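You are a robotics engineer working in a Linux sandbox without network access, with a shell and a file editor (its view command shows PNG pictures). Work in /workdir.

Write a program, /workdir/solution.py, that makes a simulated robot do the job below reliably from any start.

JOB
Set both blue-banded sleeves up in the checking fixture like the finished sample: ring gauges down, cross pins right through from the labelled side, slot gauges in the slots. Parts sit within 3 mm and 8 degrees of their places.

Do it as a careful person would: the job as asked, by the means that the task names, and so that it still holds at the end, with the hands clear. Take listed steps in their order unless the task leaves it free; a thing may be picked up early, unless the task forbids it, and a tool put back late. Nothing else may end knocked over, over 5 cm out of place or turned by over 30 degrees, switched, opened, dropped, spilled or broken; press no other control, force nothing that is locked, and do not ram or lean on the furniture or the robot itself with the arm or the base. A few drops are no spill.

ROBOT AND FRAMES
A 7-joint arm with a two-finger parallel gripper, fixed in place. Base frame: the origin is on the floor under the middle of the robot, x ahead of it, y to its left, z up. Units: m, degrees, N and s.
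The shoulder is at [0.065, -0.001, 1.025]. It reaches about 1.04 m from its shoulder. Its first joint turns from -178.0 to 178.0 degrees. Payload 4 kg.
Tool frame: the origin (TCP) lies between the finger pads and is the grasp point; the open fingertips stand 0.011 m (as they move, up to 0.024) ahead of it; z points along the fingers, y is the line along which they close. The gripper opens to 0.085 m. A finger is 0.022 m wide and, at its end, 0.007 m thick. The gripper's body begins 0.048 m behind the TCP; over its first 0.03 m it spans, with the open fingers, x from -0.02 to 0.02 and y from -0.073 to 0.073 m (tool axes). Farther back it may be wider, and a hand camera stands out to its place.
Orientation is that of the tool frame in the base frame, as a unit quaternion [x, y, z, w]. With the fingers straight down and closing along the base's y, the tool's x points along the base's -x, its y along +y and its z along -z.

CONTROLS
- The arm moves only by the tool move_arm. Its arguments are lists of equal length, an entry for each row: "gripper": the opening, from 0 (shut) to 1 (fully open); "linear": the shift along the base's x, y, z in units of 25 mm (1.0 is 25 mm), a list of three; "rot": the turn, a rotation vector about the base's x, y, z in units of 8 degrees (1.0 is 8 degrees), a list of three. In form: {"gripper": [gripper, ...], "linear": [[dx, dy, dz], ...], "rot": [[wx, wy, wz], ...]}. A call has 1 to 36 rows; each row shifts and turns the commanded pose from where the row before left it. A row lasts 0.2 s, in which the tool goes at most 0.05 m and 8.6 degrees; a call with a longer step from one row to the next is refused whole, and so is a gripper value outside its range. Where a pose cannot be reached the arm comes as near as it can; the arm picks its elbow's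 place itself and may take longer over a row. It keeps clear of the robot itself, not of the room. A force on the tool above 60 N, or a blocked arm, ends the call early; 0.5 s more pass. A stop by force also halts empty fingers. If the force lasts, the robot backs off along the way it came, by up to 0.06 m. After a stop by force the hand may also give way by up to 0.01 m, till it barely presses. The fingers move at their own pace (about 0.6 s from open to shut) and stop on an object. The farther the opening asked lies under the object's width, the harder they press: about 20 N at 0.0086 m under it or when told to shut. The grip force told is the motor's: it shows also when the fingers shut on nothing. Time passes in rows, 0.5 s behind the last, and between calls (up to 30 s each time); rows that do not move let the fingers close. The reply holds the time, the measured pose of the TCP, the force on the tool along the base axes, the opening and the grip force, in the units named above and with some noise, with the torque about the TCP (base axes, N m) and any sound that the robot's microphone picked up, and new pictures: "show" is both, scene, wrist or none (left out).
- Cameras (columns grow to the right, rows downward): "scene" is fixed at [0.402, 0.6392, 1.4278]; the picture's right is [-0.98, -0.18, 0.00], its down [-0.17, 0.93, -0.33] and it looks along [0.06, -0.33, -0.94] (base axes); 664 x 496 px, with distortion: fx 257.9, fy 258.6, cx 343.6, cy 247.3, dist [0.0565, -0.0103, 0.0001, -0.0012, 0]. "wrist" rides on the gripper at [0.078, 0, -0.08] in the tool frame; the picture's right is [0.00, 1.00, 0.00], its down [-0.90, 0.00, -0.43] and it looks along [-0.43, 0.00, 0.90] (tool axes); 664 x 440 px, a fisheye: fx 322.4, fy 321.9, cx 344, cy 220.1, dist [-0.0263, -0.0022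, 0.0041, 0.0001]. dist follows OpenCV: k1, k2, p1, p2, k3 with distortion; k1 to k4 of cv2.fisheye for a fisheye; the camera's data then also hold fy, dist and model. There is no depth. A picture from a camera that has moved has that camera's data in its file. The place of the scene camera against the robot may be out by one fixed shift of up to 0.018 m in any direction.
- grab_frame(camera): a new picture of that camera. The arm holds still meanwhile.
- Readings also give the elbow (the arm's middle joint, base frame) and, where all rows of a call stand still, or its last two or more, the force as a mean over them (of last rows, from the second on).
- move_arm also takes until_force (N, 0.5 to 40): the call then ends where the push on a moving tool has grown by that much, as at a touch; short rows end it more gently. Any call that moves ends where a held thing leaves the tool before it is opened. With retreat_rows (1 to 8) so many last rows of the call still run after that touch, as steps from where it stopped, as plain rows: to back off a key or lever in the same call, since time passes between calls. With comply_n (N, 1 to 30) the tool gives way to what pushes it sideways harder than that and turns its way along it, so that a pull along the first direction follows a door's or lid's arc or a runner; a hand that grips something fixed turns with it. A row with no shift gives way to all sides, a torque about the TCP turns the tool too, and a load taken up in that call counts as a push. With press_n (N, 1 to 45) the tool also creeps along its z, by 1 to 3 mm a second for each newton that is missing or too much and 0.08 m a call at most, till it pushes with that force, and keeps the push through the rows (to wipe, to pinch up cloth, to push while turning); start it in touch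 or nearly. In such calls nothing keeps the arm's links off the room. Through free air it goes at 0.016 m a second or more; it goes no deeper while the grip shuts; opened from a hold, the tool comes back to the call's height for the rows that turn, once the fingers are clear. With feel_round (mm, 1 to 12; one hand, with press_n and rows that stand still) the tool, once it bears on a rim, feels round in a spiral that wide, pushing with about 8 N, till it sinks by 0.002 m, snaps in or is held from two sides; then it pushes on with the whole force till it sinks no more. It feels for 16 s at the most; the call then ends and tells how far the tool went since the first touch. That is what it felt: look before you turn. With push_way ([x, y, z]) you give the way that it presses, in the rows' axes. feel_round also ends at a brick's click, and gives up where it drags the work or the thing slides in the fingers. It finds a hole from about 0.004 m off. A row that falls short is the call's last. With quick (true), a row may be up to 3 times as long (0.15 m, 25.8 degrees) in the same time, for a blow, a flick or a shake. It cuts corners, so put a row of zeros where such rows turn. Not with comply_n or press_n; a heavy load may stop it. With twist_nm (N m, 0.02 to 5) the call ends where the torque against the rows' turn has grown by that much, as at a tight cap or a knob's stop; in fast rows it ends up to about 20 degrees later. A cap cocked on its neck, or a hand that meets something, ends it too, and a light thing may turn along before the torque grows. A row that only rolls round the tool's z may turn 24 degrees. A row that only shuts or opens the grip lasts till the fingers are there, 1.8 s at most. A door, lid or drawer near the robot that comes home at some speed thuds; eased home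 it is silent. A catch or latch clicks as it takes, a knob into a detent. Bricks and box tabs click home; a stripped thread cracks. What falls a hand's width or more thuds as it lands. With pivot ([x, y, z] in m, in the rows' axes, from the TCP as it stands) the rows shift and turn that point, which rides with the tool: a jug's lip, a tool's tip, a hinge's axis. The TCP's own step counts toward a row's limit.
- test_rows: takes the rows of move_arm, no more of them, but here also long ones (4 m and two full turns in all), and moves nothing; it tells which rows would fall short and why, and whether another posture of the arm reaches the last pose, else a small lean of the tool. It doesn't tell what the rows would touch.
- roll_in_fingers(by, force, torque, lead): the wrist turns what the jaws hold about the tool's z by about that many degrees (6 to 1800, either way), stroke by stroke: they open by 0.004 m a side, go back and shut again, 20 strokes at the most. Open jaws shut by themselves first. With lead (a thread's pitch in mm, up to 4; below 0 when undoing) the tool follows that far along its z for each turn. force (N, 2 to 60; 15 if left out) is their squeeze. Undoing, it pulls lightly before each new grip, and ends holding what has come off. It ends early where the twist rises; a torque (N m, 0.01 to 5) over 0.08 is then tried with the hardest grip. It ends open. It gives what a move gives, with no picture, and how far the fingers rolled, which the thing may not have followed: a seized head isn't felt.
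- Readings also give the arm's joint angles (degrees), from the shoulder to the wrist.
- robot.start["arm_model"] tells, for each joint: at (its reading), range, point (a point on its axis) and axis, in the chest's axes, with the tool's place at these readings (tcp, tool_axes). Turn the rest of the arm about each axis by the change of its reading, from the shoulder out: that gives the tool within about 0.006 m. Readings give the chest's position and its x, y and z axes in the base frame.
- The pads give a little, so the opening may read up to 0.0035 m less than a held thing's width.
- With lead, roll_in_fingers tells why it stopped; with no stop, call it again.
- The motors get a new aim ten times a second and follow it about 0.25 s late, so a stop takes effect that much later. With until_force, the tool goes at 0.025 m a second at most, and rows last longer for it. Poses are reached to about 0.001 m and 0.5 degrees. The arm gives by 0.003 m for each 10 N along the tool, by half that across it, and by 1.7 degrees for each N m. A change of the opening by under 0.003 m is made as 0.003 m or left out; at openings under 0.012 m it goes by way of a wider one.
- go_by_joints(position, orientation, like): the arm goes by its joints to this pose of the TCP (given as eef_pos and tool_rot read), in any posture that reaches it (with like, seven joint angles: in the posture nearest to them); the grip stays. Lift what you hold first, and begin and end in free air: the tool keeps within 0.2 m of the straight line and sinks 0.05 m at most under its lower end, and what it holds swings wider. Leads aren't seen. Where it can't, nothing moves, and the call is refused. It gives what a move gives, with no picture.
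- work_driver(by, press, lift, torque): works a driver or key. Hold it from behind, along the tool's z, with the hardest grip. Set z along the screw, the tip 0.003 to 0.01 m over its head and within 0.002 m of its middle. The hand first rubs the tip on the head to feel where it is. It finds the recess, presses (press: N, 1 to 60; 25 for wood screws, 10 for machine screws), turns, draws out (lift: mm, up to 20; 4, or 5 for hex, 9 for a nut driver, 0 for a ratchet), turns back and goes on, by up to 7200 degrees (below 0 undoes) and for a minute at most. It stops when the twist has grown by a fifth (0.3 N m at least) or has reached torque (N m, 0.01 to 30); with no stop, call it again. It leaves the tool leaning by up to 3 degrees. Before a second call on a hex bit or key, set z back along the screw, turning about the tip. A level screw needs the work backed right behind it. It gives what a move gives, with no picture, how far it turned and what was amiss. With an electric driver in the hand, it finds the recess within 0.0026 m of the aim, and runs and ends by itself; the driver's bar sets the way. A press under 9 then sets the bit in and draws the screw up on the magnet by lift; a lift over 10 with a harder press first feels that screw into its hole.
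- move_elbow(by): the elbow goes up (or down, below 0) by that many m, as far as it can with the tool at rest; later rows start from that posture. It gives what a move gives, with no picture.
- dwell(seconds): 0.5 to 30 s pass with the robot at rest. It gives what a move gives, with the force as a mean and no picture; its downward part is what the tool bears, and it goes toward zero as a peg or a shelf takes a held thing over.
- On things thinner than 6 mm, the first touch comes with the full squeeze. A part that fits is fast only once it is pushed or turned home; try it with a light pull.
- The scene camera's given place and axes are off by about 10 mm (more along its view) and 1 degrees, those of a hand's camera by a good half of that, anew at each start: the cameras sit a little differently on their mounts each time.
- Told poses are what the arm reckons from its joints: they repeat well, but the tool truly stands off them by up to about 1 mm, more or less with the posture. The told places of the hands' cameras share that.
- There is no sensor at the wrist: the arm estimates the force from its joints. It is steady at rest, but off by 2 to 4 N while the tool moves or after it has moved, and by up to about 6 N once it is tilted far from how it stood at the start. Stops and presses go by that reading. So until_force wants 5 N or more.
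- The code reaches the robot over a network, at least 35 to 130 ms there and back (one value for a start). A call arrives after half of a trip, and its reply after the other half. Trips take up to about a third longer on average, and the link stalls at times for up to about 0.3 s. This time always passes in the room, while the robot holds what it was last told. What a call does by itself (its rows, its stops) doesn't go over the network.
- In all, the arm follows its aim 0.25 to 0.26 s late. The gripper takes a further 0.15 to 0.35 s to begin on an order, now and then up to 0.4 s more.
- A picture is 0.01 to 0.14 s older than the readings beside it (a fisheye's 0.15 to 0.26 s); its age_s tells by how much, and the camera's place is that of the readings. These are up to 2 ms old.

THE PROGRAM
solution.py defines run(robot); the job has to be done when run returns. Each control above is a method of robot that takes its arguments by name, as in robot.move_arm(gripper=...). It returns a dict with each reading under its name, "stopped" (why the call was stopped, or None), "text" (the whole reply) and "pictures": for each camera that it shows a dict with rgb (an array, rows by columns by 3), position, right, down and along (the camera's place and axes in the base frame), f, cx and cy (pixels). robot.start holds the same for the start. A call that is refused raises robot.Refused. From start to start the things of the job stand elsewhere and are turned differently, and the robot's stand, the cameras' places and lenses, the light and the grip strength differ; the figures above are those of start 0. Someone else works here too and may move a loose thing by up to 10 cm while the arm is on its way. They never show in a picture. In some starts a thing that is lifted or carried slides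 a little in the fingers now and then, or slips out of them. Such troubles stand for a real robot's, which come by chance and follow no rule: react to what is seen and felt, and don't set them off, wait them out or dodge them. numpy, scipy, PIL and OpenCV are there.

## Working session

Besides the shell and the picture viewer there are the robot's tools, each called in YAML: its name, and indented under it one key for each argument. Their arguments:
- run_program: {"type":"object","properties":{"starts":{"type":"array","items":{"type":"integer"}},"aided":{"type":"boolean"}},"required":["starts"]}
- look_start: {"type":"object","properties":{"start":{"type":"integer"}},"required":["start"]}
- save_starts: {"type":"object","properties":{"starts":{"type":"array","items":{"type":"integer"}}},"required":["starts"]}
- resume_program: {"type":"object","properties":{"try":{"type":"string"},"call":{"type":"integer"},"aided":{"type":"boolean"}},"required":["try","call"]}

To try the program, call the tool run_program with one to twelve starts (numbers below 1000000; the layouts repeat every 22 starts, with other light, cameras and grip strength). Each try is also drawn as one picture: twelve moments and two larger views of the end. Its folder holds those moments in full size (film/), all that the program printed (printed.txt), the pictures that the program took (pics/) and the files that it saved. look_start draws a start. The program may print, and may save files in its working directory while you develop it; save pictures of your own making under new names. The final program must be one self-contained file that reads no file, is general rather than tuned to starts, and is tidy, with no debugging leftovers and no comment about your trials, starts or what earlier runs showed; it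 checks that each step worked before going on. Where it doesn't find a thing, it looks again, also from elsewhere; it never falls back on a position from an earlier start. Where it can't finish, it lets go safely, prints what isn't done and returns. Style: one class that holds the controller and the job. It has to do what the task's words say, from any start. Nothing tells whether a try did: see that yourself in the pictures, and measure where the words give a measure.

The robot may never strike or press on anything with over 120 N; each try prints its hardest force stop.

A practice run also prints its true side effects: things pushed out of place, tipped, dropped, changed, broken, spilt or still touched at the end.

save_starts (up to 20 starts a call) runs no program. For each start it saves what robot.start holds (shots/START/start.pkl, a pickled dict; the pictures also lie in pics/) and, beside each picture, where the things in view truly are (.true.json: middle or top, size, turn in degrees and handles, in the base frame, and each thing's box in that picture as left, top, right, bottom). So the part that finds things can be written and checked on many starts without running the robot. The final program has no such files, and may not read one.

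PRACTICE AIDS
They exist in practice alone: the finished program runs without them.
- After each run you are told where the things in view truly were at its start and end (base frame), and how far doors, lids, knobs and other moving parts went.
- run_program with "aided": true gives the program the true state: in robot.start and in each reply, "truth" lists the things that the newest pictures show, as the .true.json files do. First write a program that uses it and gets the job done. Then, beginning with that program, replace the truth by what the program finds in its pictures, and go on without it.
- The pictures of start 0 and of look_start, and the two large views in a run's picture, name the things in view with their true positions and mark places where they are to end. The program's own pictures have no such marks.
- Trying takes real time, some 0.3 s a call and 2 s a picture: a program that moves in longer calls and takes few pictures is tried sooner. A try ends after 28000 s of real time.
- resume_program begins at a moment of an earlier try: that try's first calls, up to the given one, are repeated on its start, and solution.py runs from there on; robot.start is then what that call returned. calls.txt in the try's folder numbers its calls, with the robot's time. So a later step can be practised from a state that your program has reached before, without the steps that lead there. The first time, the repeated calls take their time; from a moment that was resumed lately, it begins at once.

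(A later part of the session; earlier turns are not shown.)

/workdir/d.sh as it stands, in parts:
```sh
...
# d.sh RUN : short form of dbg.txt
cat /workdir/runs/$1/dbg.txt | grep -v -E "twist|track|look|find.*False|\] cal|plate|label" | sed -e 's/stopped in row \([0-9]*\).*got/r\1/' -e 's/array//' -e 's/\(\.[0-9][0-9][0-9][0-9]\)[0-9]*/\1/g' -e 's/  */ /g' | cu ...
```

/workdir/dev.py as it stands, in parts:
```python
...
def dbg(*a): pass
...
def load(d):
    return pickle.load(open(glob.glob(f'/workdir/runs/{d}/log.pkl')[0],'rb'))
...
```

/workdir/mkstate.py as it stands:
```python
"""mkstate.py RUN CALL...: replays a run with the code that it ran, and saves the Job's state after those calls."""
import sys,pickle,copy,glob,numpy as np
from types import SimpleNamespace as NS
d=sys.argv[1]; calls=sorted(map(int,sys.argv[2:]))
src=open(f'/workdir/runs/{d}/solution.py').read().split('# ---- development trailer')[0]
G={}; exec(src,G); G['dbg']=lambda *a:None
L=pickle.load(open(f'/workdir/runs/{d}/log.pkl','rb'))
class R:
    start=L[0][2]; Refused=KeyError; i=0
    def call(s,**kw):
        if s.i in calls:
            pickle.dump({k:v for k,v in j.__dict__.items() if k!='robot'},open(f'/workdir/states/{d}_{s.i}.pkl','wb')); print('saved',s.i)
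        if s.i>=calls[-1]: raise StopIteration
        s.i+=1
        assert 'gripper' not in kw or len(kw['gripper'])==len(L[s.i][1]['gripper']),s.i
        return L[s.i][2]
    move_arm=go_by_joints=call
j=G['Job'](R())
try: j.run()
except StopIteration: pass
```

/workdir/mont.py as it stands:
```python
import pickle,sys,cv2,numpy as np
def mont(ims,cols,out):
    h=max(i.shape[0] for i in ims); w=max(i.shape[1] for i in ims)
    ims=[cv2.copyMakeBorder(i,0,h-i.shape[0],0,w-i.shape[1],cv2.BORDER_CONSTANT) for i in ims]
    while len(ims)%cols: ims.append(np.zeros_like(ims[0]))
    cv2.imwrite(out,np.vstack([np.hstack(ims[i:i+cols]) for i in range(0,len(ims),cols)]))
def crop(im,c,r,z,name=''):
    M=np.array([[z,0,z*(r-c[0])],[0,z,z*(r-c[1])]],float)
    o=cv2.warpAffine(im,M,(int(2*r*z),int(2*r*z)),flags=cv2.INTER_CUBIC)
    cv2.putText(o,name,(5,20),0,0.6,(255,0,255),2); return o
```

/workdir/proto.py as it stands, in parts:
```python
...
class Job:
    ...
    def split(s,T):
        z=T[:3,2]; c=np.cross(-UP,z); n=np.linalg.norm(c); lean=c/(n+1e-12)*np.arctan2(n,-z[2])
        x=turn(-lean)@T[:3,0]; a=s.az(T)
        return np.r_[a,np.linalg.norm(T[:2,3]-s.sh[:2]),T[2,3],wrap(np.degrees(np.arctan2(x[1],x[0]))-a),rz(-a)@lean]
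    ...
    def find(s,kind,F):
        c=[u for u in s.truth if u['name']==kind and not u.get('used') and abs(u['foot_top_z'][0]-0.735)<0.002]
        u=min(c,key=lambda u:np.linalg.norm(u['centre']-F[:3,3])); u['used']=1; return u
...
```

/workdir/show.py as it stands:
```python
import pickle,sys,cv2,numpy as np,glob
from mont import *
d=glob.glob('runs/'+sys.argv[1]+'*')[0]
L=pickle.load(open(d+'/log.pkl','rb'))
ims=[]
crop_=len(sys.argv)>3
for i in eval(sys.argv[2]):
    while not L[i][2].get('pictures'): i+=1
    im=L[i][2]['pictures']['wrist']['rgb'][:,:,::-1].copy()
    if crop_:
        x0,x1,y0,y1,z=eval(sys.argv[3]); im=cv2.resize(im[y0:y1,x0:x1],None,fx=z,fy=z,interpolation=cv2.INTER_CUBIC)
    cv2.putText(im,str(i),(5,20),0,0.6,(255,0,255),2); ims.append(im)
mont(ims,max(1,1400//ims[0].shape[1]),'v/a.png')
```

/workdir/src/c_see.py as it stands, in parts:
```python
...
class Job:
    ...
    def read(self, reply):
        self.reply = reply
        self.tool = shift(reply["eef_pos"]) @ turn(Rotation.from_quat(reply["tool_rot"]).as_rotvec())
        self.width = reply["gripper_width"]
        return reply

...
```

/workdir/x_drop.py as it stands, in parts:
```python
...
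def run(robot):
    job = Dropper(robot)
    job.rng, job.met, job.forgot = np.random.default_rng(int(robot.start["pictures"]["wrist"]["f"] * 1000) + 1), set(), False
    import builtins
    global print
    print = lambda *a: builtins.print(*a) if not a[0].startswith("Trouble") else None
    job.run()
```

run_program:
  starts: [22,23,24,25,32,37]

```text
start 22: the program ran to its end; ended at 1371 s after 589 calls; force stops 0; side effects: none; picture: runs/020_start22/film.png
truly, at the start (base frame, m): ring gauge middle [0.498, 0.533, 0.744], turned -131.0 degrees; blue-banded sleeve middle [0.594, 0.659, 0.764], turned 119.0 degrees; cross pin middle [0.437, 0.398, 0.743], turned 143.0 degrees; slot gauge middle [0.413, 0.577, 0.75], turned 73.0 degrees; ring gauge middle [0.737, 0.265, 0.744], turned -157.0 degrees; blue-banded sleeve middle [0.446, 0.023, 0.764], turned 140.0 degrees; cross pin middle [0.468, 0.279, 0.743], turned 12.0 degrees; slot gauge middle [0.501, 0.118, 0.75], turned -57.0 degrees; setting master middle [0.71, -0.09, 0.765], turned 180.0 degrees; bore plug middle [0.695, 0.15, 0.753], turned 180.0 degrees; bore plug middle [0.715, 0.185, 0.753], turned 180.0 degrees; pulse button middle [0.805, 0.242, 0.81], slid to -0.0 (shut 0.0, open 0.004); comparator head middle [0.913, 0.05, 0.922], slid to 0.0003 (shut 0.0, open 0.042); checking fixture middle [0.55, 0.37, 0.768], turned -90.0 degrees
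truly, at the end (base frame, m): ring gauge middle [0.55, 0.42, 0.76], turned -143.0 degrees; blue-banded sleeve middle [0.55, 0.42, 0.78], turned -176.0 degrees; cross pin middle [0.535, 0.419, 0.788], turned 95.0 degrees; slot gauge middle [0.55, 0.419, 0.817], turned 94.0 degrees; ring gauge middle [0.55, 0.32, 0.76], turned 8.0 degrees; blue-banded sleeve middle [0.55, 0.319, 0.78], turned 180.0 degrees; cross pin middle [0.536, 0.32, 0.788], turned -91.0 degrees; slot gauge middle [0.55, 0.319, 0.817], turned -1.0 degrees; checking fixture middle [0.55, 0.37, 0.768], turned -90.0 degrees; bore plug middle [0.695, 0.15, 0.753], turned 180.0 degrees; bore plug middle [0.715, 0.185, 0.753], turned 180.0 degrees; pulse button middle [0.805, 0.242, 0.81], slid to -0.0 (shut 0.0, open 0.004)
truly, parts that move: pulse button slides from 0 (shut) to 4 (open) mm: -0 at the start, -0 to -0 on the way, -0 at the end; comparator head slides from 0 (shut) to 42 (open) mm: 0.3 at the start, 0.3 to 0.3 on the way, 0.3 at the end; demagnetiser power switch turns from 0 (shut) to 60 (open) degrees: 0 at the start, 0 to 0 on the way, 0 at the end; vice jaw slides from 0 (shut) to 36 (open) mm: 0 at the start, 0 to 0 on the way, 0 at the end; vice crank turns from 0 (shut) to 3240 (open) degrees: 0 at the start, 0 to 0 on the way, 0 at the end; parts scale tare button slides from 0 (shut) to 2 (open) mm: -0 at the start, -0 to -0 on the way, -0 at the end; comparator power button slides from 0 (shut) to 4 (open) mm: -0 at the start, -0 to -0 on the way, -0 at the end; comparator zero button slides from 0 (shut) to 4 (open) mm: -0 at the start, -0 to -0 on the way, -0 at the end
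Both sleeves are set up.

start 23: the program ran to its end; ended at 620 s after 282 calls; force stops 0; side effects: check pin0 on the floor; picture: runs/020_start23/film.png
truly, at the start (base frame, m): ring gauge middle [0.615, 0.433, 0.744], turned 42.0 degrees; blue-banded sleeve middle [0.37, 0.485, 0.764], turned 156.0 degrees; cross pin middle [0.495, 0.279, 0.743], turned 173.0 degrees; slot gauge middle [0.464, 0.403, 0.75], turned -146.0 degrees; ring gauge middle [0.683, 0.219, 0.744], turned 120.0 degrees; blue-banded sleeve middle [0.762, 0.051, 0.764], turned 88.0 degrees; cross pin middle [0.562, 0.147, 0.743], turned -145.0 degrees; slot gauge middle [0.656, 0.121, 0.75], turned -101.0 degrees; checking fixture middle [0.587, 0.332, 0.768], turned -45.0 degrees; glued sample middle [0.333, 0.602, 0.784], turned -45.0 degrees
truly, at the end (base frame, m): ring gauge middle [0.552, 0.368, 0.76], turned 11.0 degrees; blue-banded sleeve middle [0.552, 0.368, 0.78], turned -45.0 degrees; slot gauge middle [0.464, 0.403, 0.75], turned -146.0 degrees; ring gauge middle [0.623, 0.297, 0.76], turned 35.0 degrees; blue-banded sleeve middle [0.623, 0.297, 0.78], turned 136.0 degrees; cross pin middle [0.562, 0.147, 0.743], turned -145.0 degrees; slot gauge middle [0.656, 0.121, 0.75], turned -101.0 degrees; comparator head middle [1.07, 0.363, 0.922], slid to 0.0003 (shut 0.0, open 0.042); bore plug middle [0.845, 0.279, 0.753], turned -135.0 degrees; bore plug middle [0.834, 0.318, 0.753], turned -135.0 degrees; pulse button middle [0.858, 0.422, 0.81], slid to -0.0 (shut 0.0, open 0.004); setting master middle [1.025, 0.12, 0.765], turned -135.0 degrees; demagnetiser power switch middle [0.911, 0.475, 0.816], turned to 0.0 degrees (shut 0.0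, open 60.0); comparator power button middle [1.13, 0.273, 0.79], slid to -0.0 (shut 0.0, open 0.004); comparator zero button middle [1.17, 0.233, 0.79], slid to -0.0 (shut 0.0, open 0.004); checking fixture middle [0.587, 0.332, 0.768], turned -45.0 degrees
truly, parts that move: pulse button slides from 0 (shut) to 4 (open) mm: -0 at the start, -0 to -0 on the way, -0 at the end; demagnetiser power switch turns from 0 (shut) to 60 (open) degrees: 0 at the start, 0 to 0 on the way, 0 at the end; vice jaw slides from 0 (shut) to 36 (open) mm: 0 at the start, 0 to 0 on the way, 0 at the end; vice crank turns from 0 (shut) to 3240 (open) degrees: 0 at the start, 0 to 0 on the way, 0 at the end; comparator head slides from 0 (shut) to 42 (open) mm: 0.3 at the start, 0.3 to 0.3 on the way, 0.3 at the end; comparator power button slides from 0 (shut) to 4 (open) mm: -0 at the start, -0 to -0 on the way, -0 at the end; parts scale tare button slides from 0 (shut) to 2 (open) mm: -0 at the start, -0 to -0 on the way, -0 at the end; comparator zero button slides from 0 (shut) to 4 (open) mm: -0 at the start, -0 to -0 on the way, -0 at the end
Giving up: a cross pin was not found.
Not done: left cross pin, right cross pin, left slot gauge, right slot gauge.

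start 24: the program ran to its end; ended at 1259 s after 539 calls; force stops 0; side effects: none; picture: runs/020_start24/film.png
truly, at the start (base frame, m): ring gauge middle [0.616, 0.464, 0.744], turned -17.0 degrees; blue-banded sleeve middle [0.515, 0.639, 0.764], turned 15.0 degrees; cross pin middle [0.379, 0.543, 0.743], turned 113.0 degrees; slot gauge middle [0.367, 0.662, 0.75], turned -50.0 degrees; ring gauge middle [0.569, 0.263, 0.744], turned -50.0 degrees; blue-banded sleeve middle [0.529, 0.053, 0.764], turned 64.0 degrees; cross pin middle [0.326, 0.369, 0.743], turned 161.0 degrees; slot gauge middle [0.427, 0.093, 0.75], turned -45.0 degrees; bore plug middle [0.595, 0.15, 0.753], turned 180.0 degrees; setting master middle [0.61, -0.09, 0.765], turned 180.0 degrees; bore plug middle [0.615, 0.185, 0.753], turned 180.0 degrees; comparator head middle [0.813, 0.05, 0.922], slid to 0.0003 (shut 0.0, open 0.042); pulse button middle [0.705, 0.242, 0.81], slid to -0.0 (shut 0.0, open 0.004); demagnetiser power switch middle [0.78, 0.242, 0.816], turned to 0.0 degrees (shut 0.0, open 60.0); comparator power button middle [0.792, -0.056, 0.79], slid to -0.0 (shut 0.0, open 0.004); comparator zero button middle [0.792, -0.112, 0.79], slid to -0.0 (shut 0.0, open 0.004)
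truly, at the end (base frame, m): ring gauge middle [0.451, 0.42, 0.76], turned -28.0 degrees; blue-banded sleeve middle [0.45, 0.419, 0.78], turned -90.0 degrees; cross pin middle [0.435, 0.32, 0.788], turned 89.0 degrees; slot gauge middle [0.45, 0.419, 0.817], turned 180.0 degrees; ring gauge middle [0.45, 0.321, 0.76], turned -58.0 degrees; blue-banded sleeve middle [0.45, 0.32, 0.78], turned 90.0 degrees; cross pin middle [0.435, 0.419, 0.788], turned -91.0 degrees; slot gauge middle [0.451, 0.32, 0.817], turned -180.0 degrees; checking fixture middle [0.45, 0.37, 0.768], turned -90.0 degrees; bore plug middle [0.595, 0.15, 0.753], turned 180.0 degrees; bore plug middle [0.615, 0.185, 0.753], turned 180.0 degrees; pulse button middle [0.705, 0.242, 0.81], slid to -0.0 (shut 0.0, open 0.004)
truly, parts that move: comparator head slides from 0 (shut) to 42 (open) mm: 0.3 at the start, 0.3 to 0.3 on the way, 0.3 at the end; pulse button slides from 0 (shut) to 4 (open) mm: -0 at the start, -0 to -0 on the way, -0 at the end; demagnetiser power switch turns from 0 (shut) to 60 (open) degrees: 0 at the start, 0 to 0 on the way, 0 at the end; comparator power button slides from 0 (shut) to 4 (open) mm: -0 at the start, -0 to -0 on the way, -0 at the end; comparator zero button slides from 0 (shut) to 4 (open) mm: -0 at the start, -0 to -0 on the way, -0 at the end; vice jaw slides from 0 (shut) to 36 (open) mm: 0 at the start, 0 to 0 on the way, 0 at the end; vice crank turns from 0 (shut) to 3240 (open) degrees: 0 at the start, 0 to 0 on the way, 0 at the end; parts scale tare button slides from 0 (shut) to 2 (open) mm: -0 at the start, -0 to -0 on the way, -0 at the end
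Both sleeves are set up.

start 25: the program ran to its end; ended at 2535 s after 1057 calls; force stops 0; side effects: none; picture: runs/020_start25/film.png
truly, at the start (base frame, m): ring gauge middle [0.466, 0.553, 0.744], turned 39.0 degrees; blue-banded sleeve middle [0.318, 0.611, 0.764], turned 38.0 degrees; cross pin middle [0.475, 0.325, 0.743], turned 162.0 degrees; slot gauge middle [0.315, 0.474, 0.75], turned -78.0 degrees; ring gauge middle [0.663, 0.324, 0.744], turned -51.0 degrees; blue-banded sleeve middle [0.77, 0.229, 0.764], turned 64.0 degrees; cross pin middle [0.596, 0.255, 0.743], turned -19.0 degrees; slot gauge middle [0.676, 0.239, 0.75], turned -46.0 degrees; checking fixture middle [0.551, 0.439, 0.768], turned -45.0 degrees
truly, at the end (base frame, m): ring gauge middle [0.516, 0.474, 0.76], turned -13.0 degrees; blue-banded sleeve middle [0.516, 0.474, 0.78], turned 135.0 degrees; cross pin middle [0.506, 0.464, 0.788], turned 135.0 degrees; slot gauge middle [0.733, 0.532, 0.75], turned 170.0 degrees; ring gauge middle [0.587, 0.403, 0.76], turned -57.0 degrees; blue-banded sleeve middle [0.587, 0.403, 0.78], turned 44.0 degrees; cross pin middle [0.576, 0.393, 0.788], turned 135.0 degrees; slot gauge middle [0.676, 0.239, 0.75], turned -46.0 degrees; pulse button middle [0.822, 0.528, 0.81], slid to -0.0 (shut 0.0, open 0.004); demagnetiser power switch middle [0.875, 0.581, 0.816], turned to 0.0 degrees (shut 0.0, open 60.0); bore plug middle [0.799, 0.424, 0.753], turned -135.0 degrees; bore plug middle [0.81, 0.386, 0.753], turned -135.0 degrees; comparator head middle [1.034, 0.469, 0.922], slid to 0.0003 (shut 0.0, open 0.042); checking fixture middle [0.552, 0.439, 0.768], turned -45.0 degrees; rusty blank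 middle [0.735, 0.82, 0.765], turned -135.0 degrees; setting master middle [0.99, 0.226, 0.765], turned -135.0 degrees
truly, parts that move: pulse button slides from 0 (shut) to 4 (open) mm: -0 at the start, -0 to -0 on the way, -0 at the end; demagnetiser power switch turns from 0 (shut) to 60 (open) degrees: 0 at the start, 0 to 0 on the way, 0 at the end; vice jaw slides from 0 (shut) to 36 (open) mm: 0 at the start, 0 to 0 on the way, 0 at the end; vice crank turns from 0 (shut) to 3240 (open) degrees: 0 at the start, 0 to 0 on the way, 0 at the end; comparator head slides from 0 (shut) to 42 (open) mm: 0.3 at the start, 0.3 to 0.3 on the way, 0.3 at the end; comparator power button slides from 0 (shut) to 4 (open) mm: -0 at the start, -0 to -0 on the way, -0 at the end; parts scale tare button slides from 0 (shut) to 2 (open) mm: -0 at the start, -0 to -0 on the way, -0 at the end; comparator zero button slides from 0 (shut) to 4 (open) mm: -0 at the start, -0 to -0 on the way, -0 at the end
Not done: left slot gauge, right slot gauge.

start 32: the program ran to its end; ended at 1041 s after 446 calls; force stops 0; side effects: none; picture: runs/020_start32/film.png
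truly, at the start (base frame, m): ring gauge middle [0.555, 0.447, 0.744], turned 0.0 degrees; blue-banded sleeve middle [0.397, 0.688, 0.764], turned 134.0 degrees; cross pin middle [0.305, 0.524, 0.743], turned 130.0 degrees; slot gauge middle [0.436, 0.612, 0.75], turned 125.0 degrees; ring gauge middle [0.49, 0.338, 0.744], turned -133.0 degrees; blue-banded sleeve middle [0.312, 0.237, 0.764], turned -138.0 degrees; cross pin middle [0.264, 0.356, 0.743], turned 106.0 degrees; slot gauge middle [0.402, 0.133, 0.75], turned 178.0 degrees; checking fixture middle [0.4, 0.42, 0.768], turned -90.0 degrees
truly, at the end (base frame, m): ring gauge middle [0.4, 0.47, 0.76], turned -103.0 degrees; blue-banded sleeve middle [0.4, 0.47, 0.78], turned 93.0 degrees; cross pin middle [0.385, 0.469, 0.788], turned -85.0 degrees; slot gauge middle [0.401, 0.47, 0.817], turned 4.0 degrees; ring gauge middle [0.401, 0.37, 0.76], turned 128.0 degrees; blue-banded sleeve middle [0.4, 0.37, 0.78], turned 177.0 degrees; cross pin middle [0.385, 0.371, 0.788], turned 86.0 degrees; slot gauge middle [0.4, 0.371, 0.817], turned 177.0 degrees; checking fixture middle [0.4, 0.42, 0.768], turned -90.0 degrees; bore plug middle [0.545, 0.2, 0.753], turned -180.0 degrees; bore plug middle [0.565, 0.235, 0.753], turned -180.0 degrees; pulse button middle [0.655, 0.292, 0.81], slid to -0.0 (shut 0.0, open 0.004)
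truly, parts that move: pulse button slides from 0 (shut) to 4 (open) mm: -0 at the start, -0 to -0 on the way, -0 at the end; demagnetiser power switch turns from 0 (shut) to 60 (open) degrees: 0 at the start, 0 to 0 on the way, 0 at the end; vice jaw slides from 0 (shut) to 36 (open) mm: 0 at the start, 0 to 0 on the way, 0 at the end; vice crank turns from 0 (shut) to 3240 (open) degrees: 0 at the start, 0 to 0 on the way, 0 at the end; comparator head slides from 0 (shut) to 42 (open) mm: 0.3 at the start, 0.3 to 0.3 on the way, 0.3 at the end; comparator power button slides from 0 (shut) to 4 (open) mm: -0 at the start, -0 to -0 on the way, -0 at the end; comparator zero button slides from 0 (shut) to 4 (open) mm: -0 at the start, -0 to -0 on the way, -0 at the end; parts scale tare button slides from 0 (shut) to 2 (open) mm: -0 at the start, -0 to -0 on the way, -0 at the end
Both sleeves are set up.

start 37: the program ran to its end; ended at 641 s after 280 calls; force stops 0; side effects: check pin1 on the floor; picture: runs/020_start37/film.png
truly, at the start (base frame, m): ring gauge middle [0.127, 0.689, 0.744], turned -176.0 degrees; blue-banded sleeve middle [-0.006, 0.427, 0.764], turned -18.0 degrees; cross pin middle [0.118, 0.517, 0.743], turned 79.0 degrees; slot gauge middle [0.015, 0.357, 0.75], turned 36.0 degrees; ring gauge middle [0.47, 0.497, 0.744], turned -29.0 degrees; blue-banded sleeve middle [0.497, 0.413, 0.764], turned -99.0 degrees; cross pin middle [0.439, 0.401, 0.743], turned 166.0 degrees; slot gauge middle [0.561, 0.398, 0.75], turned 117.0 degrees; checking fixture middle [0.28, 0.5, 0.768], turned 0.0 degrees
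truly, at the end (base frame, m): ring gauge middle [0.231, 0.501, 0.76], turned -123.0 degrees; blue-banded sleeve middle [0.231, 0.5, 0.78], turned -89.0 degrees; cross pin middle [0.231, 0.485, 0.788], turned 178.0 degrees; slot gauge middle [0.015, 0.357, 0.75], turned 36.0 degrees; ring gauge middle [0.331, 0.5, 0.76], turned -23.0 degrees; blue-banded sleeve middle [0.331, 0.5, 0.78], turned -90.0 degrees; slot gauge middle [0.561, 0.398, 0.75], turned 117.0 degrees; comparator head middle [0.6, 0.863, 0.922], slid to 0.0003 (shut 0.0, open 0.042); bore plug middle [0.5, 0.645, 0.753], turned -90.0 degrees; bore plug middle [0.465, 0.665, 0.753], turned -90.0 degrees; pulse button middle [0.408, 0.755, 0.81], slid to -0.0 (shut 0.0, open 0.004); setting master middle [0.74, 0.66, 0.765], turned -90.0 degrees; demagnetiser power switch middle [0.408, 0.83, 0.816], turned to 0.0 degrees (shut 0.0, open 60.0); comparator power button middle [0.706, 0.842, 0.79], slid to -0.0 (shut 0.0, open 0.004); comparator zero button middle [0.762, 0.842, 0.79], slid to -0.0 (shut 0.0, open 0.004); checking fixture middle [0.281, 0.5, 0.768], turned 0.0 degrees
truly, parts that move: pulse button slides from 0 (shut) to 4 (open) mm: -0 at the start, -0 to -0 on the way, -0 at the end; demagnetiser power switch turns from 0 (shut) to 60 (open) degrees: 0 at the start, 0 to 0 on the way, 0 at the end; vice jaw slides from 0 (shut) to 36 (open) mm: 0 at the start, 0 to 0 on the way, 0 at the end; vice crank turns from 0 (shut) to 3240 (open) degrees: 0 at the start, 0 to 0 on the way, 0 at the end; comparator head slides from 0 (shut) to 42 (open) mm: 0.3 at the start, 0.3 to 0.3 on the way, 0.3 at the end; comparator power button slides from 0 (shut) to 4 (open) mm: -0 at the start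, -0 to -0 on the way, -0 at the end; comparator zero button slides from 0 (shut) to 4 (open) mm: -0 at the start, -0 to -0 on the way, -0 at the end; parts scale tare button slides from 0 (shut) to 2 (open) mm: -0 at the start, -0 to -0 on the way, -0 at the end
Giving up: a cross pin was not found.
Not done: right cross pin, left slot gauge, right slot gauge.
```

```bash
cd /workdir; for s in 22 23 24 25 32 37; do echo "== $s"; grep -E "DROP|FORGET|TROUBLE|Error" runs/020_start$s/dbg.txt | grep -v "by the harness" | sed -e 's/  */ /g' -e 's/TROUBLE a //' -e 's/ [0-9]*s\]/]/' | cut -c1-70 | awk '{k=$0; sub(/^\[[0-9]*\] /,"",k); if(k==p){n++} else {if(n>0) printf " x%d",n+1; printf "\n%s",$0; n=0}; p=k} END{if(n>0) printf " x%d",n+1; print ""}' | head -32; done
```

```text
== 22

[31] DROP sleeve [-126.85 1.23 114.9 ]
[79] DROP ring gauge [-120.6 -34.31 103.03]
[117] DROP ring gauge [ 76.14 107.51 188.76]
[144] cross pin is no longer where it was
[158] DROP cross pin [-40.99 -96.23 95.97]
[178] cross pin was not gripped properly
[197] cross pin had to be drawn clear
[228] DROP cross pin [ 86.63 -86.27 78.81]
[263] DROP slot gauge [-62.98 20.92 138.08]
[306] slot gauge had to be drawn clear x12
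[546] DROP slot gauge [ 96.4 3.94 114.41]
== 23

[31] DROP sleeve [-120.99 3.8 110.26]
[90] DROP ring gauge [-56.41 61.47 103.15]
[150] ring gauge would not go in
[189] DROP ring gauge [120.23 -4.61 102.1 ]
[221] cross pin slipped out of the fingers
== 24

[31] DROP sleeve [-108.51 1.78 135.25]
[51] sleeve has to be taken another way
[117] DROP ring gauge [-80.52 88.77 109.48]
[148] DROP ring gauge [ 88.71 88.5 100.8 ]
[160] ring gauge could not be reached with the fingers
[192] DROP cross pin [-41.4 -96.08 94.97]
[212] cross pin was not gripped properly
[228] cross pin had to be drawn clear
[262] DROP cross pin [-81.6 -73.89 87.25]
[276] cross pin slipped out of the fingers
[292] cross pin had to be drawn clear
[323] DROP slot gauge [-61.4 21.76 139.19]
[337] slot gauge slipped out of the fingers
[387] DROP slot gauge [ 97.28 10.03 116.45]
[406] slot gauge has to be turned over x4
[463] slot gauge slipped out of the fingers
[477] slot gauge has to be turned over x2
== 25

[31] DROP sleeve [-121.7 5.71 114.69]
[48] sleeve had to be drawn clear x10
[204] sleeve has to be turned over
[260] DROP ring gauge [-116.08 13.63 101.15]
[346] DROP ring gauge [129.59 1.94 102.6 ]
[379] DROP cross pin [-28.6 -97.75 93.85]
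[399] cross pin was not gripped properly
[415] cross pin had to be drawn clear
[446] DROP cross pin [ 135.22 -112.46 78.09]
[481] DROP slot gauge [-43.7 23.49 137.71]
[512] slot gauge had to be drawn clear x35
== 32

[32] sleeve slipped out of the fingers
[72] DROP sleeve [ 56.04 -18.43 135.66]
[88] sleeve has to be turned over
[89] sleeve slipped out of the fingers
[105] sleeve had to be drawn clear
[145] ring gauge slipped out of the fingers
[174] DROP ring gauge [ 35.91 26.42 103.62]
[205] cross pin slipped out of the fingers
[236] DROP cross pin [ 51.19 -111.41 79.48]
[272] DROP slot gauge [-122.07 12.71 113.36]
[325] FORGET [-8.82 32.92 0. 0. -0. -2.42]
[331] slot gauge has shifted in the fingers
[348] slot gauge could not be reached with the fingers
[362] slot gauge is no longer where it was
[378] slot gauge could not be reached with the fingers
[394] slot gauge had to be drawn clear
[407] slot gauge slipped out of the fingers
== 37

[33] DROP sleeve [-116.01 7.64 114.77]
[86] DROP ring gauge [-100.98 92.38 104.47]
[116] DROP ring gauge [152.29 0.53 102.86]
[141] cross pin is no longer where it was
[155] DROP cross pin [-67.7 -71.69 95.91]
[188] DROP cross pin [114.12 -87.51 78.64]
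[197] cross pin is no longer where it was
```

```bash
cd /workdir; cat > e.sh <<'E'
#!/bin/bash
# e.sh RUN from to : dbg lines of these calls
awk -v a=$2 -v b=$3 '{n=substr($1,2)+0; if(n>=a && n<=b) print}' /workdir/runs/$1/dbg.txt | grep -v -E "twist|track|look|find.*False|\] cal|plate|label|find.*\[0\.[0-4][0-9]* " | sed -e 's/stopped in row \([0-9]*\).*got/r\1/' -e 's/array//' -e 's/\(\.[0-9][0-9][0-9]\)[0-9]*/\1/g' -e 's/  */ /g' -e 's/ [0-9]*s\]/]/' | cut -c1-140
E
chmod +x e.sh; ./e.sh 020_start23 213 235; python - <<'E'
from dev import *
L=load('020_start23')
for i in range(217,223):
    n,kw,o=L[i]; print(i,len(kw['gripper']),np.round(np.array(o['eef_pos'])*1000),o['gripper_width'],(o['stopped'] or '')[:90],np.round(np.array(kw['linear']).sum(0)*25), o['text'][-200:] if i==221 else '')
print(np.round(np.array(L[221][1]['linear'])*25)[:12].tolist())
E
echo; ./e.sh 020_start37 186 205; echo; ./e.sh 020_start25 31 85;  echo; ./e.sh 020_start25 490 545; echo; ./e.sh 020_start22 290 325
```

```text
[214] inspect ring gauge [0.82 0.96] [('right', ([ 0.6 , 0.04, -0.2 , -0.21, -0.27, 45. ]))]
[214] plan cross pin 1.1 1.2 open 0.041 0.0 lean 0.0 heading -97.0
[216] hover cross pin [0.61 0.88] [-0.53 -0.06 -0. -0. -0. -0.23]
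[220] shut 0.019 23.6 [-0.04 0.14 0.6 ]
[221] TROUBLE a cross pin slipped out of the fingers
217 1 [498. 300. 830.] 0.0424  [-1.  0.  0.] 
218 13 [499. 300. 766.] 0.0424  [  0.  -0. -64.] 
219 3 [498. 300. 760.] 0.0424  [-0.  0. -6.] 
220 3 [498. 300. 761.] 0.0196  [0. 0. 0.] 
221 21 [498. 300. 847.] 0.0 stopped in row 6: the held thing left the tool; the commanded pose is now the measured one [-5. -2. 86.] .0]
chest position: [0.0001, -0.0001, 1.0249]
chest axes: [[1.0, 0.0, 0.0], [0.0, 1.0, 0.0], [0.0, 0.0, 1.0]]
stopped in row 6: the held thing left the tool; the commanded pose is now the measured one
222 21 [374. 390. 944.] 0.0852  [-123.   91.   96.] 
[[0.0, 0.0, 17.0], [0.0, 0.0, 17.0], [0.0, 0.0, 17.0], [0.0, 0.0, 17.0], [0.0, 0.0, 17.0], [-0.0, -0.0, 0.0], [-0.0, -0.0, 0.0], [-0.0, -0.0, 0.0], [-0.0, -0.0, 0.0], [-0.0, -0.0, 0.0], [-0.0, -0.0, 0.0], [-0.0, -0.0, 0.0]]

[186] shut 0.019 38.0 [ 0.27 -0.22 0.09]
[188] DROP cross pin [114.12 -87.51 78.64]
[189] TROUBLE a cross pin was dropped by the harness
[195] find cross pin [-151.32 485.78 744.33] [-0.07 1. -0. ] [0.6 0.63] True True
[195] plan cross pin 5.3 5.6 open 0.041 -0.008 lean 0.0 heading 94.0
[197] hover cross pin [0.06 0.08] [ 0.49 1.08 0. 0. 0. -0.29]
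[197] TROUBLE a cross pin is no longer where it was
[202] unwind [82.1, 41.3, -95.1, 105.1, 64.8, 91.2, -111.9]

[31] DROP sleeve [-121.7 5.71 114.69]
[32] TROUBLE a sleeve was dropped by the harness
[38] find sleeve [429.47 519.79 753.28] [-0.54 -0.84 0. ] [0.79 0.82] True True
[38] plan sleeve 28.8 31.3 open 0.056 0.042 lean 60.0 heading 58.0
[44] hover sleeve [0.81 0.86] [-0.33 0.1 -0. 0. -0. 0.11]
[44] plan sleeve 28.8 31.3 open 0.056 0.042 lean 60.0 heading 58.0
[44] drag plan 0.042 [60 0]
[48] TROUBLE a sleeve had to be drawn clear
[54] find sleeve [422.35 498.16 752.09] [-0.53 -0.84 0.02] [0.82 0.8 ] True True
[54] plan sleeve 26.8 31.6 open 0.056 0.042 lean 49.0 heading 58.0
[60] hover sleeve [0.8 0.82] [ 0.38 0.22 0. 0. -0. 0.62]
[60] plan sleeve 26.8 31.6 open 0.056 0.042 lean 49.0 heading 58.0
[60] drag plan 0.048 [60 0]
[64] TROUBLE a sleeve had to be drawn clear
[70] find sleeve [413.04 472.85 751.94] [-0.53 -0.85 0.01] [0.84 0.82] True True
[70] plan sleeve 24.8 34.6 open 0.056 0.042 lean 40.0 heading 58.0
[76] hover sleeve [0.83 0.83] [-0.03 0.11 0. -0. 0. 0.01]
[76] plan sleeve 24.8 34.6 open 0.056 0.042 lean 40.0 heading 58.0
[76] drag plan 0.053 [60 0]
[78] stopped r15 [ 0.78 -0.26 2.66]
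[79] stopped None [ -0.31 -0.44 -13.6 ]
[80] TROUBLE a sleeve had to be drawn clear

[502] find slot gauge [734.78 547.69 756.39] [-0.01 -0.95 -0.3 ] [0.74 0.85] True True
[502] plan slot gauge 59.8 109.8 open 0.056 0.009 lean 49.0 heading 92.0
[508] hover slot gauge [0.71 0.91] [ 0.87 -0.27 -0. 0. -0. -1.01]
[508] plan slot gauge 63.3 92.8 open 0.046 0.021 lean 57.0 heading 89.0
[508] drag plan 10.631 [60 40]
[511] stopped None [ 0.58 0.27 -22.97]
[512] TROUBLE a slot gauge had to be drawn clear
[518] find slot gauge [735.04 548. 756.53] [ 0. -0.96 -0.29] [0.66 0.87] True True
[518] plan slot gauge 59.7 109.7 open 0.056 0.009 lean 49.0 heading 92.0
[524] hover slot gauge [0.69 0.86] [ 0.57 -1.65 -0. 0. -0. -1.74]
[524] plan slot gauge 40.5 70.5 open 0.033 0.021 lean 57.0 heading 88.0
[524] drag plan 10.632 [60 40]
[527] stopped None [ 0.34 0.09 -31.19]
[528] TROUBLE a slot gauge had to be drawn clear
[534] find slot gauge [734.84 547.85 756.44] [-0.01 -0.96 -0.29] [0.7 0.89] True True
[534] plan slot gauge 59.7 109.7 open 0.056 0.009 lean 49.0 heading 91.0
[540] hover slot gauge [0.71 0.89] [ 0.93 -0.41 -0. 0. -0. -1.58]
[540] plan slot gauge 37.5 67.1 open 0.033 0.021 lean 57.0 heading 88.0
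[540] drag plan 10.631 [60 40]
[543] stopped None [ 0.54 0.36 -23.77]
[544] TROUBLE a slot gauge had to be drawn clear

[296] find slot gauge [799.33 466.21 755.3 ] [ 0.92 0.26 -0.29] [0.71 0.69] True True
[296] plan slot gauge 54.0 129.4 open 0.056 0.009 lean 33.0 heading 16.0
[302] hover slot gauge [0.76 0.89] [-0.63 -0.15 0. 0. -0. -0.8 ]
[302] plan slot gauge 54.1 129.4 open 0.056 0.009 lean 33.0 heading 15.0
[302] drag plan 27.304 [ 0 40]
[305] stopped None [ -0.74 -5.61 -11.06]
[306] TROUBLE a slot gauge had to be drawn clear
[309] unwind [59.3, 66.9, 84.3, 23.8, -63.9, 76.0, -18.8]
[314] find slot gauge [802.62 483.56 754.39] [ 0.95 -0.15 -0.27] [0.79 0.85] True True
[314] plan slot gauge 61.7 139.0 open 0.056 0.009 lean 46.0 heading -19.0
[320] hover slot gauge [0.78 0.89] [-0.05 -0.09 0. 0. 0. -0.43]
[320] plan slot gauge 61.9 139.3 open 0.056 0.009 lean 46.0 heading -19.0
[320] drag plan 13.173 [ 0 50]
[323] stopped None [ -0.37 -0.55 -17.76]
[324] TROUBLE a slot gauge had to be drawn clear
```

```bash
cd /workdir; python - <<'E'
s=open('mkstate.py').read()
s=s.replace("""j=G['Job'](R())
try: j.run()""","""init=G['Job'].__init__
def hook(self,r):
    global j; j=self; init(self,r)
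G['Job'].__init__=hook
try: G['run'](R())""")
open('mkstate.py','w').write(s)
E
(python mkstate.py 020_start25 44 393 508 > /dev/null 2>&1; python mkstate.py 020_start24 400 > /dev/null 2>&1) & (python mkstate.py 020_start22 172 302 >/dev/null 2>&1;  python mkstate.py 020_start32 342 >/dev/null 2>&1 ) &
./e.sh 020_start23 90 150 | grep -v "\] grip" ; echo; ./e.sh 020_start22 160 210; echo;  ./e.sh 020_start24 388 440; echo; grep -E "^\[3(2[5-9]|3[01])" runs/020_start32/dbg.txt | cut -c1-120;  ./e.sh 020_start32 332 395
```

```text
[90] DROP ring gauge [-56.41 61.47 103.15]
[91] TROUBLE a ring gauge was dropped by the harness
[97] find ring gauge [598.9 414.14 735.42] [-0. -0. 1.] [0.79 0.68] True True
[97] plan ring gauge 0.0 0.1 open 0.078 0.009 lean 0.0 heading 43.0
[99] hover ring gauge [0.74 0.76] [ 0.08 0.1 0. -0. 0. 0. ]
[103] shut 0.056 24.3 [ 0.22 -0.14 0.22]
[110] stopped r12 [-0.31 -0.11 52.96]
[110] pushed [-0.14 -0.3 49.96] [1.4, -1.6, -1.2]
[111] short 51.094
[119] stopped r11 [-0.27 -0.06 52.62]
[119] pushed [-0.15 -0.24 49.62] [0.7, 0.5, -2.2]
[120] short 51.164
[125] stopped r9 [ 0.98 0.64 58.36]
[125] pushed [ 0.23 1.15 55.36] [-0.4, -0.9, 0.9]
[126] short 55.957
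[134] stopped r9 [ 0.76 1.13 57.65]
[134] pushed [-0.27 1.34 54.65] [0.7, 1.6, 1.2]
[135] short inf
[141] stopped r10 [ 0.37 0.32 59.04]
[141] pushed [ 0.04 0.49 56.04] [0.9, 0.3, -2.3]
[142] short inf
[148] stopped r8 [ 0.59 0.37 59.84]
[148] pushed [ 0.15 0.68 56.84] [1.1, 1.6, -2.3]
[149] short inf
[150] TROUBLE a ring gauge would not go in

[165] find cross pin [495.48 454.47 743.5 ] [ 0.14 -0.99 0. ] [0.7 0.87] True True
[165] plan cross pin 11.2 11.5 open 0.041 0.0 lean 15.0 heading -82.0
[171] hover cross pin [0.66 0.9 ] [-0.42 0.31 0. 0. 0. -0.74]
[171] plan cross pin 11.2 11.6 open 0.041 0.0 lean 15.0 heading -83.0
[171] drag plan 0.009 [45 0]
[173] hover cross pin [0.67 0.86] [ 0.03 -0.08 -0. -0. -0. -1.11]
[177] shut 0.010 37.8 [3.3 0.89 9.25]
[178] TROUBLE a cross pin was not gripped properly
[179] stopped None [ -1.28 -2.27 -10.55]
[180] unwind [60.4, 61.0, 21.2, 11.6, -8.9, 96.8, -38.8]
[187] find cross pin [503.73 455.65 743.5 ] [ 0.09 -1. -0. ] [0.67 0.84] True True
[187] plan cross pin 17.5 18.6 open 0.041 0.0 lean 18.0 heading -86.0
[193] hover cross pin [0.63 0.9 ] [ 0.11 -0.07 0. 0. 0. 2.4 ]
[193] plan cross pin 17.6 18.7 open 0.041 0.0 lean 18.0 heading -84.0
[193] drag plan 0.056 [45 0]
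[197] TROUBLE a cross pin had to be drawn clear
[203] find cross pin [464.96 456.21 743.5 ] [ 0.08 -1. 0. ] [0.7 0.88] True True
[203] plan cross pin 5.7 6.1 open 0.041 0.0 lean 0.0 heading -85.0
[205] hover cross pin [0.62 0.87] [-0.16 -0.21 -0. -0. -0. 0.34]
[209] shut 0.019 38.1 [ 0. -0.2 -0.48]

[388] TROUBLE a slot gauge was dropped by the harness
[394] find slot gauge [461.63 248.93 755.04] [-0. -0.96 -0.27] [0.71 0.85] True True
[394] plan slot gauge 13.6 63.6 open 0.056 0.009 lean 48.0 heading 88.0
[400] hover slot gauge [0.73 0.91] [-0.06 0.39 0. -0. -0. -0.35]
[400] plan slot gauge 13.6 63.6 open 0.056 0.009 lean 48.0 heading 88.0
[400] drag plan 0.594 [75 0]
[402] hover slot gauge [0.68 0.87] [-0.45 -0.33 -0. 0. 0. -0.1 ]
[406] shut 0.034 24.7 [ 0.11 0.28 -0.22]
[406] TROUBLE a slot gauge has to be turned over
[418] find slot gauge [448.34 187.19 754.61] [-0.64 0.73 -0.25] [0.73 0.84] True True
[418] plan slot gauge 5.8 55.8 open 0.056 0.009 lean 45.0 heading -49.0
[420] hover slot gauge [0.65 0.88] [-0.26 0.8 -0. -0. -0. 0.13]
[424] shut 0.033 24.8 [ 0.18 -0.1 -0.36]
[424] TROUBLE a slot gauge has to be turned over
[431] unwind [-31.9, 56.0, -55.8, 73.3, -14.0, 86.9, -72.5]
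[438] find slot gauge [508.5 160.81 755.77] [ 0.62 -0.73 -0.28] [0.75 0.84] True True
[438] plan slot gauge 3.8 56.9 open 0.056 0.009 lean 37.0 heading -50.0
[440] hover slot gauge [0.78 0.83] [-0.36 -0.81 -0. 0. 0. 0.11]

[325 770s] shut 0.024 23.8 [0.44 0.23 0.61]
[325 770s] FORGET [-8.82 32.92  0.    0.   -0.   -2.42]
[327 775s] grip slot gauge [0.64 0.79] [ 0.06 -0.15  0.24 -0.02 -0.04  0.  ] 0.024
[327 775s] track 324 0.23715184315220925 [ 1.   -0.2   1.03]
[327 775s] look 2.3 [0. 0.] [ 0 15]
[329 779s] plate 1.5315367687868062
[329 779s] fixture 0.6573138498886016 [400.99 420.87 734.55]
[331 784s] grip slot gauge [0.07 0.06] [ 0.02 -0.09 -0.01 -0.01 -0.02  0.  ] 0.0851
[331 784s] grip slot gauge [0.14 0.06] [14.09  0.58  5.26  0.01 22.82  0.  ] 0.0851
[331 784s] TROUBLE a slot gauge has shifted in the fingers
[343] find slot gauge [315.13 473.82 755.34] [ 0.73 -0.62 -0.3 ] [0.72 0.82] True True
[343] plan slot gauge 4.2 64.2 open 0.056 0.009 lean 17.0 heading 140.0
[345] hover slot gauge [0.62 0.8 ] [-0.77 0.36 0. -0. -0. -0.85]
[348] TROUBLE a slot gauge could not be reached with the fingers
[354] find slot gauge [315.4 474.17 755.64] [ 0.7 -0.63 -0.33] [0.69 0.85] True True
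[354] plan slot gauge 9.7 69.7 open 0.056 0.009 lean 19.0 heading -42.0
[360] hover slot gauge [0.67 0.87] [-0.38 0.03 -0. 0. 0. 0.85]
[360] plan slot gauge 6.1 66.1 open 0.056 0.009 lean 19.0 heading -41.0
[360] drag plan 0.357 [30 0]
[362] hover slot gauge [0.41 0.84] [-0.89 1.2 0. -0. -0. -0.53]
[362] TROUBLE a slot gauge is no longer where it was
[368] find slot gauge [315.17 474. 754.15] [ 0.72 -0.63 -0.3 ] [0.69 0.84] True True
[368] plan slot gauge 9.0 65.6 open 0.056 0.009 lean 27.0 heading -41.0
[374] hover slot gauge [0.69 0.88] [-0.05 0.27 0. -0. -0. -0.14]
[374] plan slot gauge 9.0 65.6 open 0.056 0.009 lean 27.0 heading -41.0
[374] drag plan 0.358 [30 0]
[376] hover slot gauge [0.61 0.84] [ 0.13 -0.62 0. -0. -0. 0.07]
[378] stopped r13 [0.56 3.7 7.06]
[378] TROUBLE a slot gauge could not be reached with the fingers
[384] find slot gauge [315.08 474.09 754.6 ] [ 0.72 -0.63 -0.3 ] [0.7 0.85] True True
[384] plan slot gauge 13.9 70.4 open 0.056 0.009 lean 28.0 heading 139.0
[390] hover slot gauge [0.69 0.87] [ 0.14 0.68 0. -0. -0. -0.29]
[390] plan slot gauge 13.8 70.4 open 0.056 0.009 lean 28.0 heading 138.0
[390] drag plan 0.555 [30 0]
[394] TROUBLE a slot gauge had to be drawn clear
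```

```bash
cd /workdir; ./e.sh 020_start23 103 150 | grep "\] grip"; ./e.sh 020_start23 151 190 | grep -E "grip|pushed|insp|find"; grep -E "inspect sleeve" runs/020_start23/dbg.txt;  python show.py 020_start23 "[105,111,120,126,135,149]" "(200,500,140,400,1.5)"
```

```text
[105] grip ring gauge [0.7 0.82] [-0.35 0.41 0.54 -0.02 -0.7 -0. ] 0.056
[111] grip ring gauge [0.56 0.9 ] [ 0.03 0.43 -0.69 -0.01 -2.03 -0. ] 0.056
[114] grip ring gauge [0.73 0.86] [-1.2 0.4 0.7 0.02 -7.53 0. ] 0.056
[120] grip ring gauge [0.45 0.91] [-0.47 0.44 -0.67 0.02 -8.79 0. ] 0.056
[123] grip ring gauge [0.5 0.89] [-0.18 0.46 -1.12 0.05 -9.68 -0. ] 0.056
[126] grip ring gauge [0.4 0.92] [ 0.4 -0.14 -1.82 0.01 -10.58 -0.01] 0.056
[129] grip ring gauge [0.4 0.89] [ 0.68 0.1 -2.1 -0.04 -10.95 -0.01] 0.056
[135] grip ring gauge [0.65 0.94] [-0.63 0.39 0.49 -0.04 1.99 -0. ] 0.056
[138] grip ring gauge [0.71 0.77] [-0.77 0.36 0.51 -0.1 1.97 -0. ] 0.056
[142] grip ring gauge [0.62 0.88] [-0.56 0.46 -0.47 -0.06 -0.29 0.01] 0.056
[145] grip ring gauge [0.69 0.82] [-0.67 0.42 -0.35 -0.02 -1.15 0.01] 0.056
[149] grip ring gauge [0.65 0.9 ] [-0.75 0.38 -1.1 -0.05 -2.86 0. ] 0.056
[162] find ring gauge [361.43 417.33 735.8 ] [-0. -0. 1.] [0.86 0.75] True True
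[166] inspect sleeve [0.67 0.84] [('left', ([ -0.12, -0.17, -0.54, -0. , 0.58, -90.55]))]
[166] inspect sleeve [0.63 0.85] [('right', ([ 0.1 , 0.45, 0.07, -0. , 0.16, -89.69]))]
[174] grip ring gauge [0.69 0.84] [-0.62 0.37 0.42 -0. -0.45 -0. ] 0.056
[176] pushed [ 0.01 0.58 -0.04] [-0.9, 1.1, 1.7]
[177] grip ring gauge [0.51 0.9 ] [-0.83 0.43 0.63 -0.01 -0.34 -0. ] 0.056
[181] inspect ring gauge [0.79 0.95] [('left', ([-0.22, 0.5 , -0.33, 0.21, -0.15, 45.15]))]
[63 166s] inspect sleeve [0.74 0.96] [('left', array([  -0.56,   -0.31,    0.68,    0.55,    0.23, -178.56]))]
[82 206s] inspect sleeve [0.71 0.87] [('right', array([   0.27,    0.31,    0.46,   -0.17,   -0.28, -178.69]))]
[166 363s] inspect sleeve [0.67 0.84] [('left', array([ -0.12,  -0.17,  -0.54,  -0.  ,   0.58, -90.55]))]
[166 363s] inspect sleeve [0.63 0.85] [('right', array([  0.1 ,   0.45,   0.07,  -0.  ,   0.16, -89.69]))]
```

View /workdir/v/a.png

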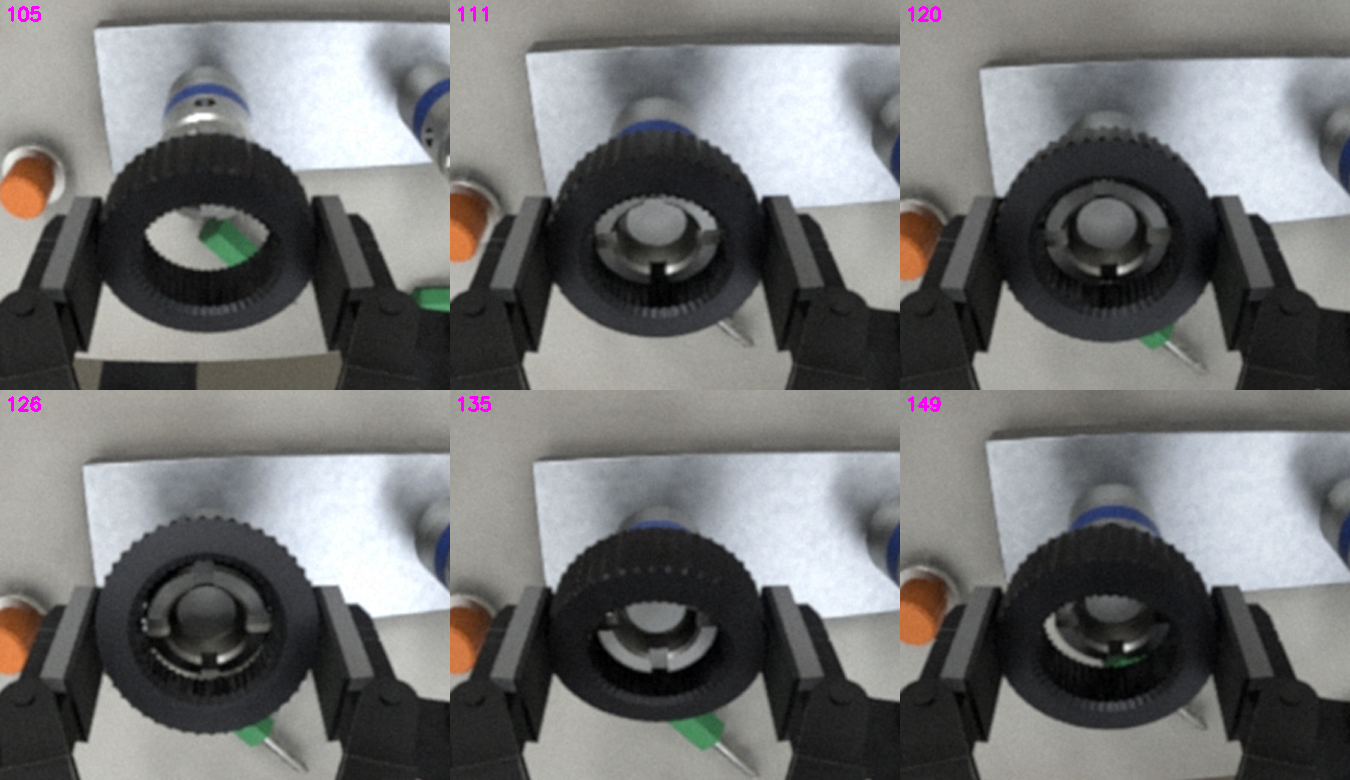

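```bash
cd /workdir; python - <<'E'
import glob,re,collections
st=collections.defaultdict(list)
for f in sorted(glob.glob('runs/0[12][0-9]_*/dbg.txt')):
    if f[5:8] in('013','014','015','017') or f.startswith('runs/012_start6') or f[5:8]=='018' and 'start1' in f: continue
    kind=None; n=0
    for l in open(f):
        m=re.match(r'\[(\d+) \S+ plan (.*?) \d',l)
        if m: kind=m[2]; n=0
        m=re.match(r'\[(\d+) \S+ pushed \[(.*?)\]',l)
        if m:
            v=list(map(float,m[2].split())); n+=1
            st[kind].append((n,v[2],f[5:16],m[1]))
for k,v in st.items():
    first=[x for x in v if x[0]==1]
    print(k,len(first),'retries:',[(x[2],x[3],x[0],round(x[1])) for x in v if x[0]>1])
E
ls states
```

```text
sleeve 54 retries: [('018_start6/', '48', 2, 1), ('020_start23', '58', 2, 0)]
ring gauge 55 retries: [('020_start23', '119', 2, 50), ('020_start23', '125', 3, 55), ('020_start23', '134', 4, 55), ('020_start23', '141', 5, 56), ('020_start23', '148', 6, 57)]
cross pin 52 retries: []
slot gauge 49 retries: [('012_start13', '283', 2, 6), ('012_start13', '292', 3, 7), ('012_start13', '301', 4, 6), ('012_start13', '310', 5, 5), ('012_start13', '316', 6, 6)]
012_start11_130.pkl
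012_start13_135.pkl
012_start13_137.pkl
012_start13_272.pkl
012_start13_279.pkl
012_start13_36.pkl
012_start13_47.pkl
018_start14_22.pkl
018_start14_257.pkl
018_start14_57.pkl
018_start14_68.pkl
020_start25_44.pkl
```

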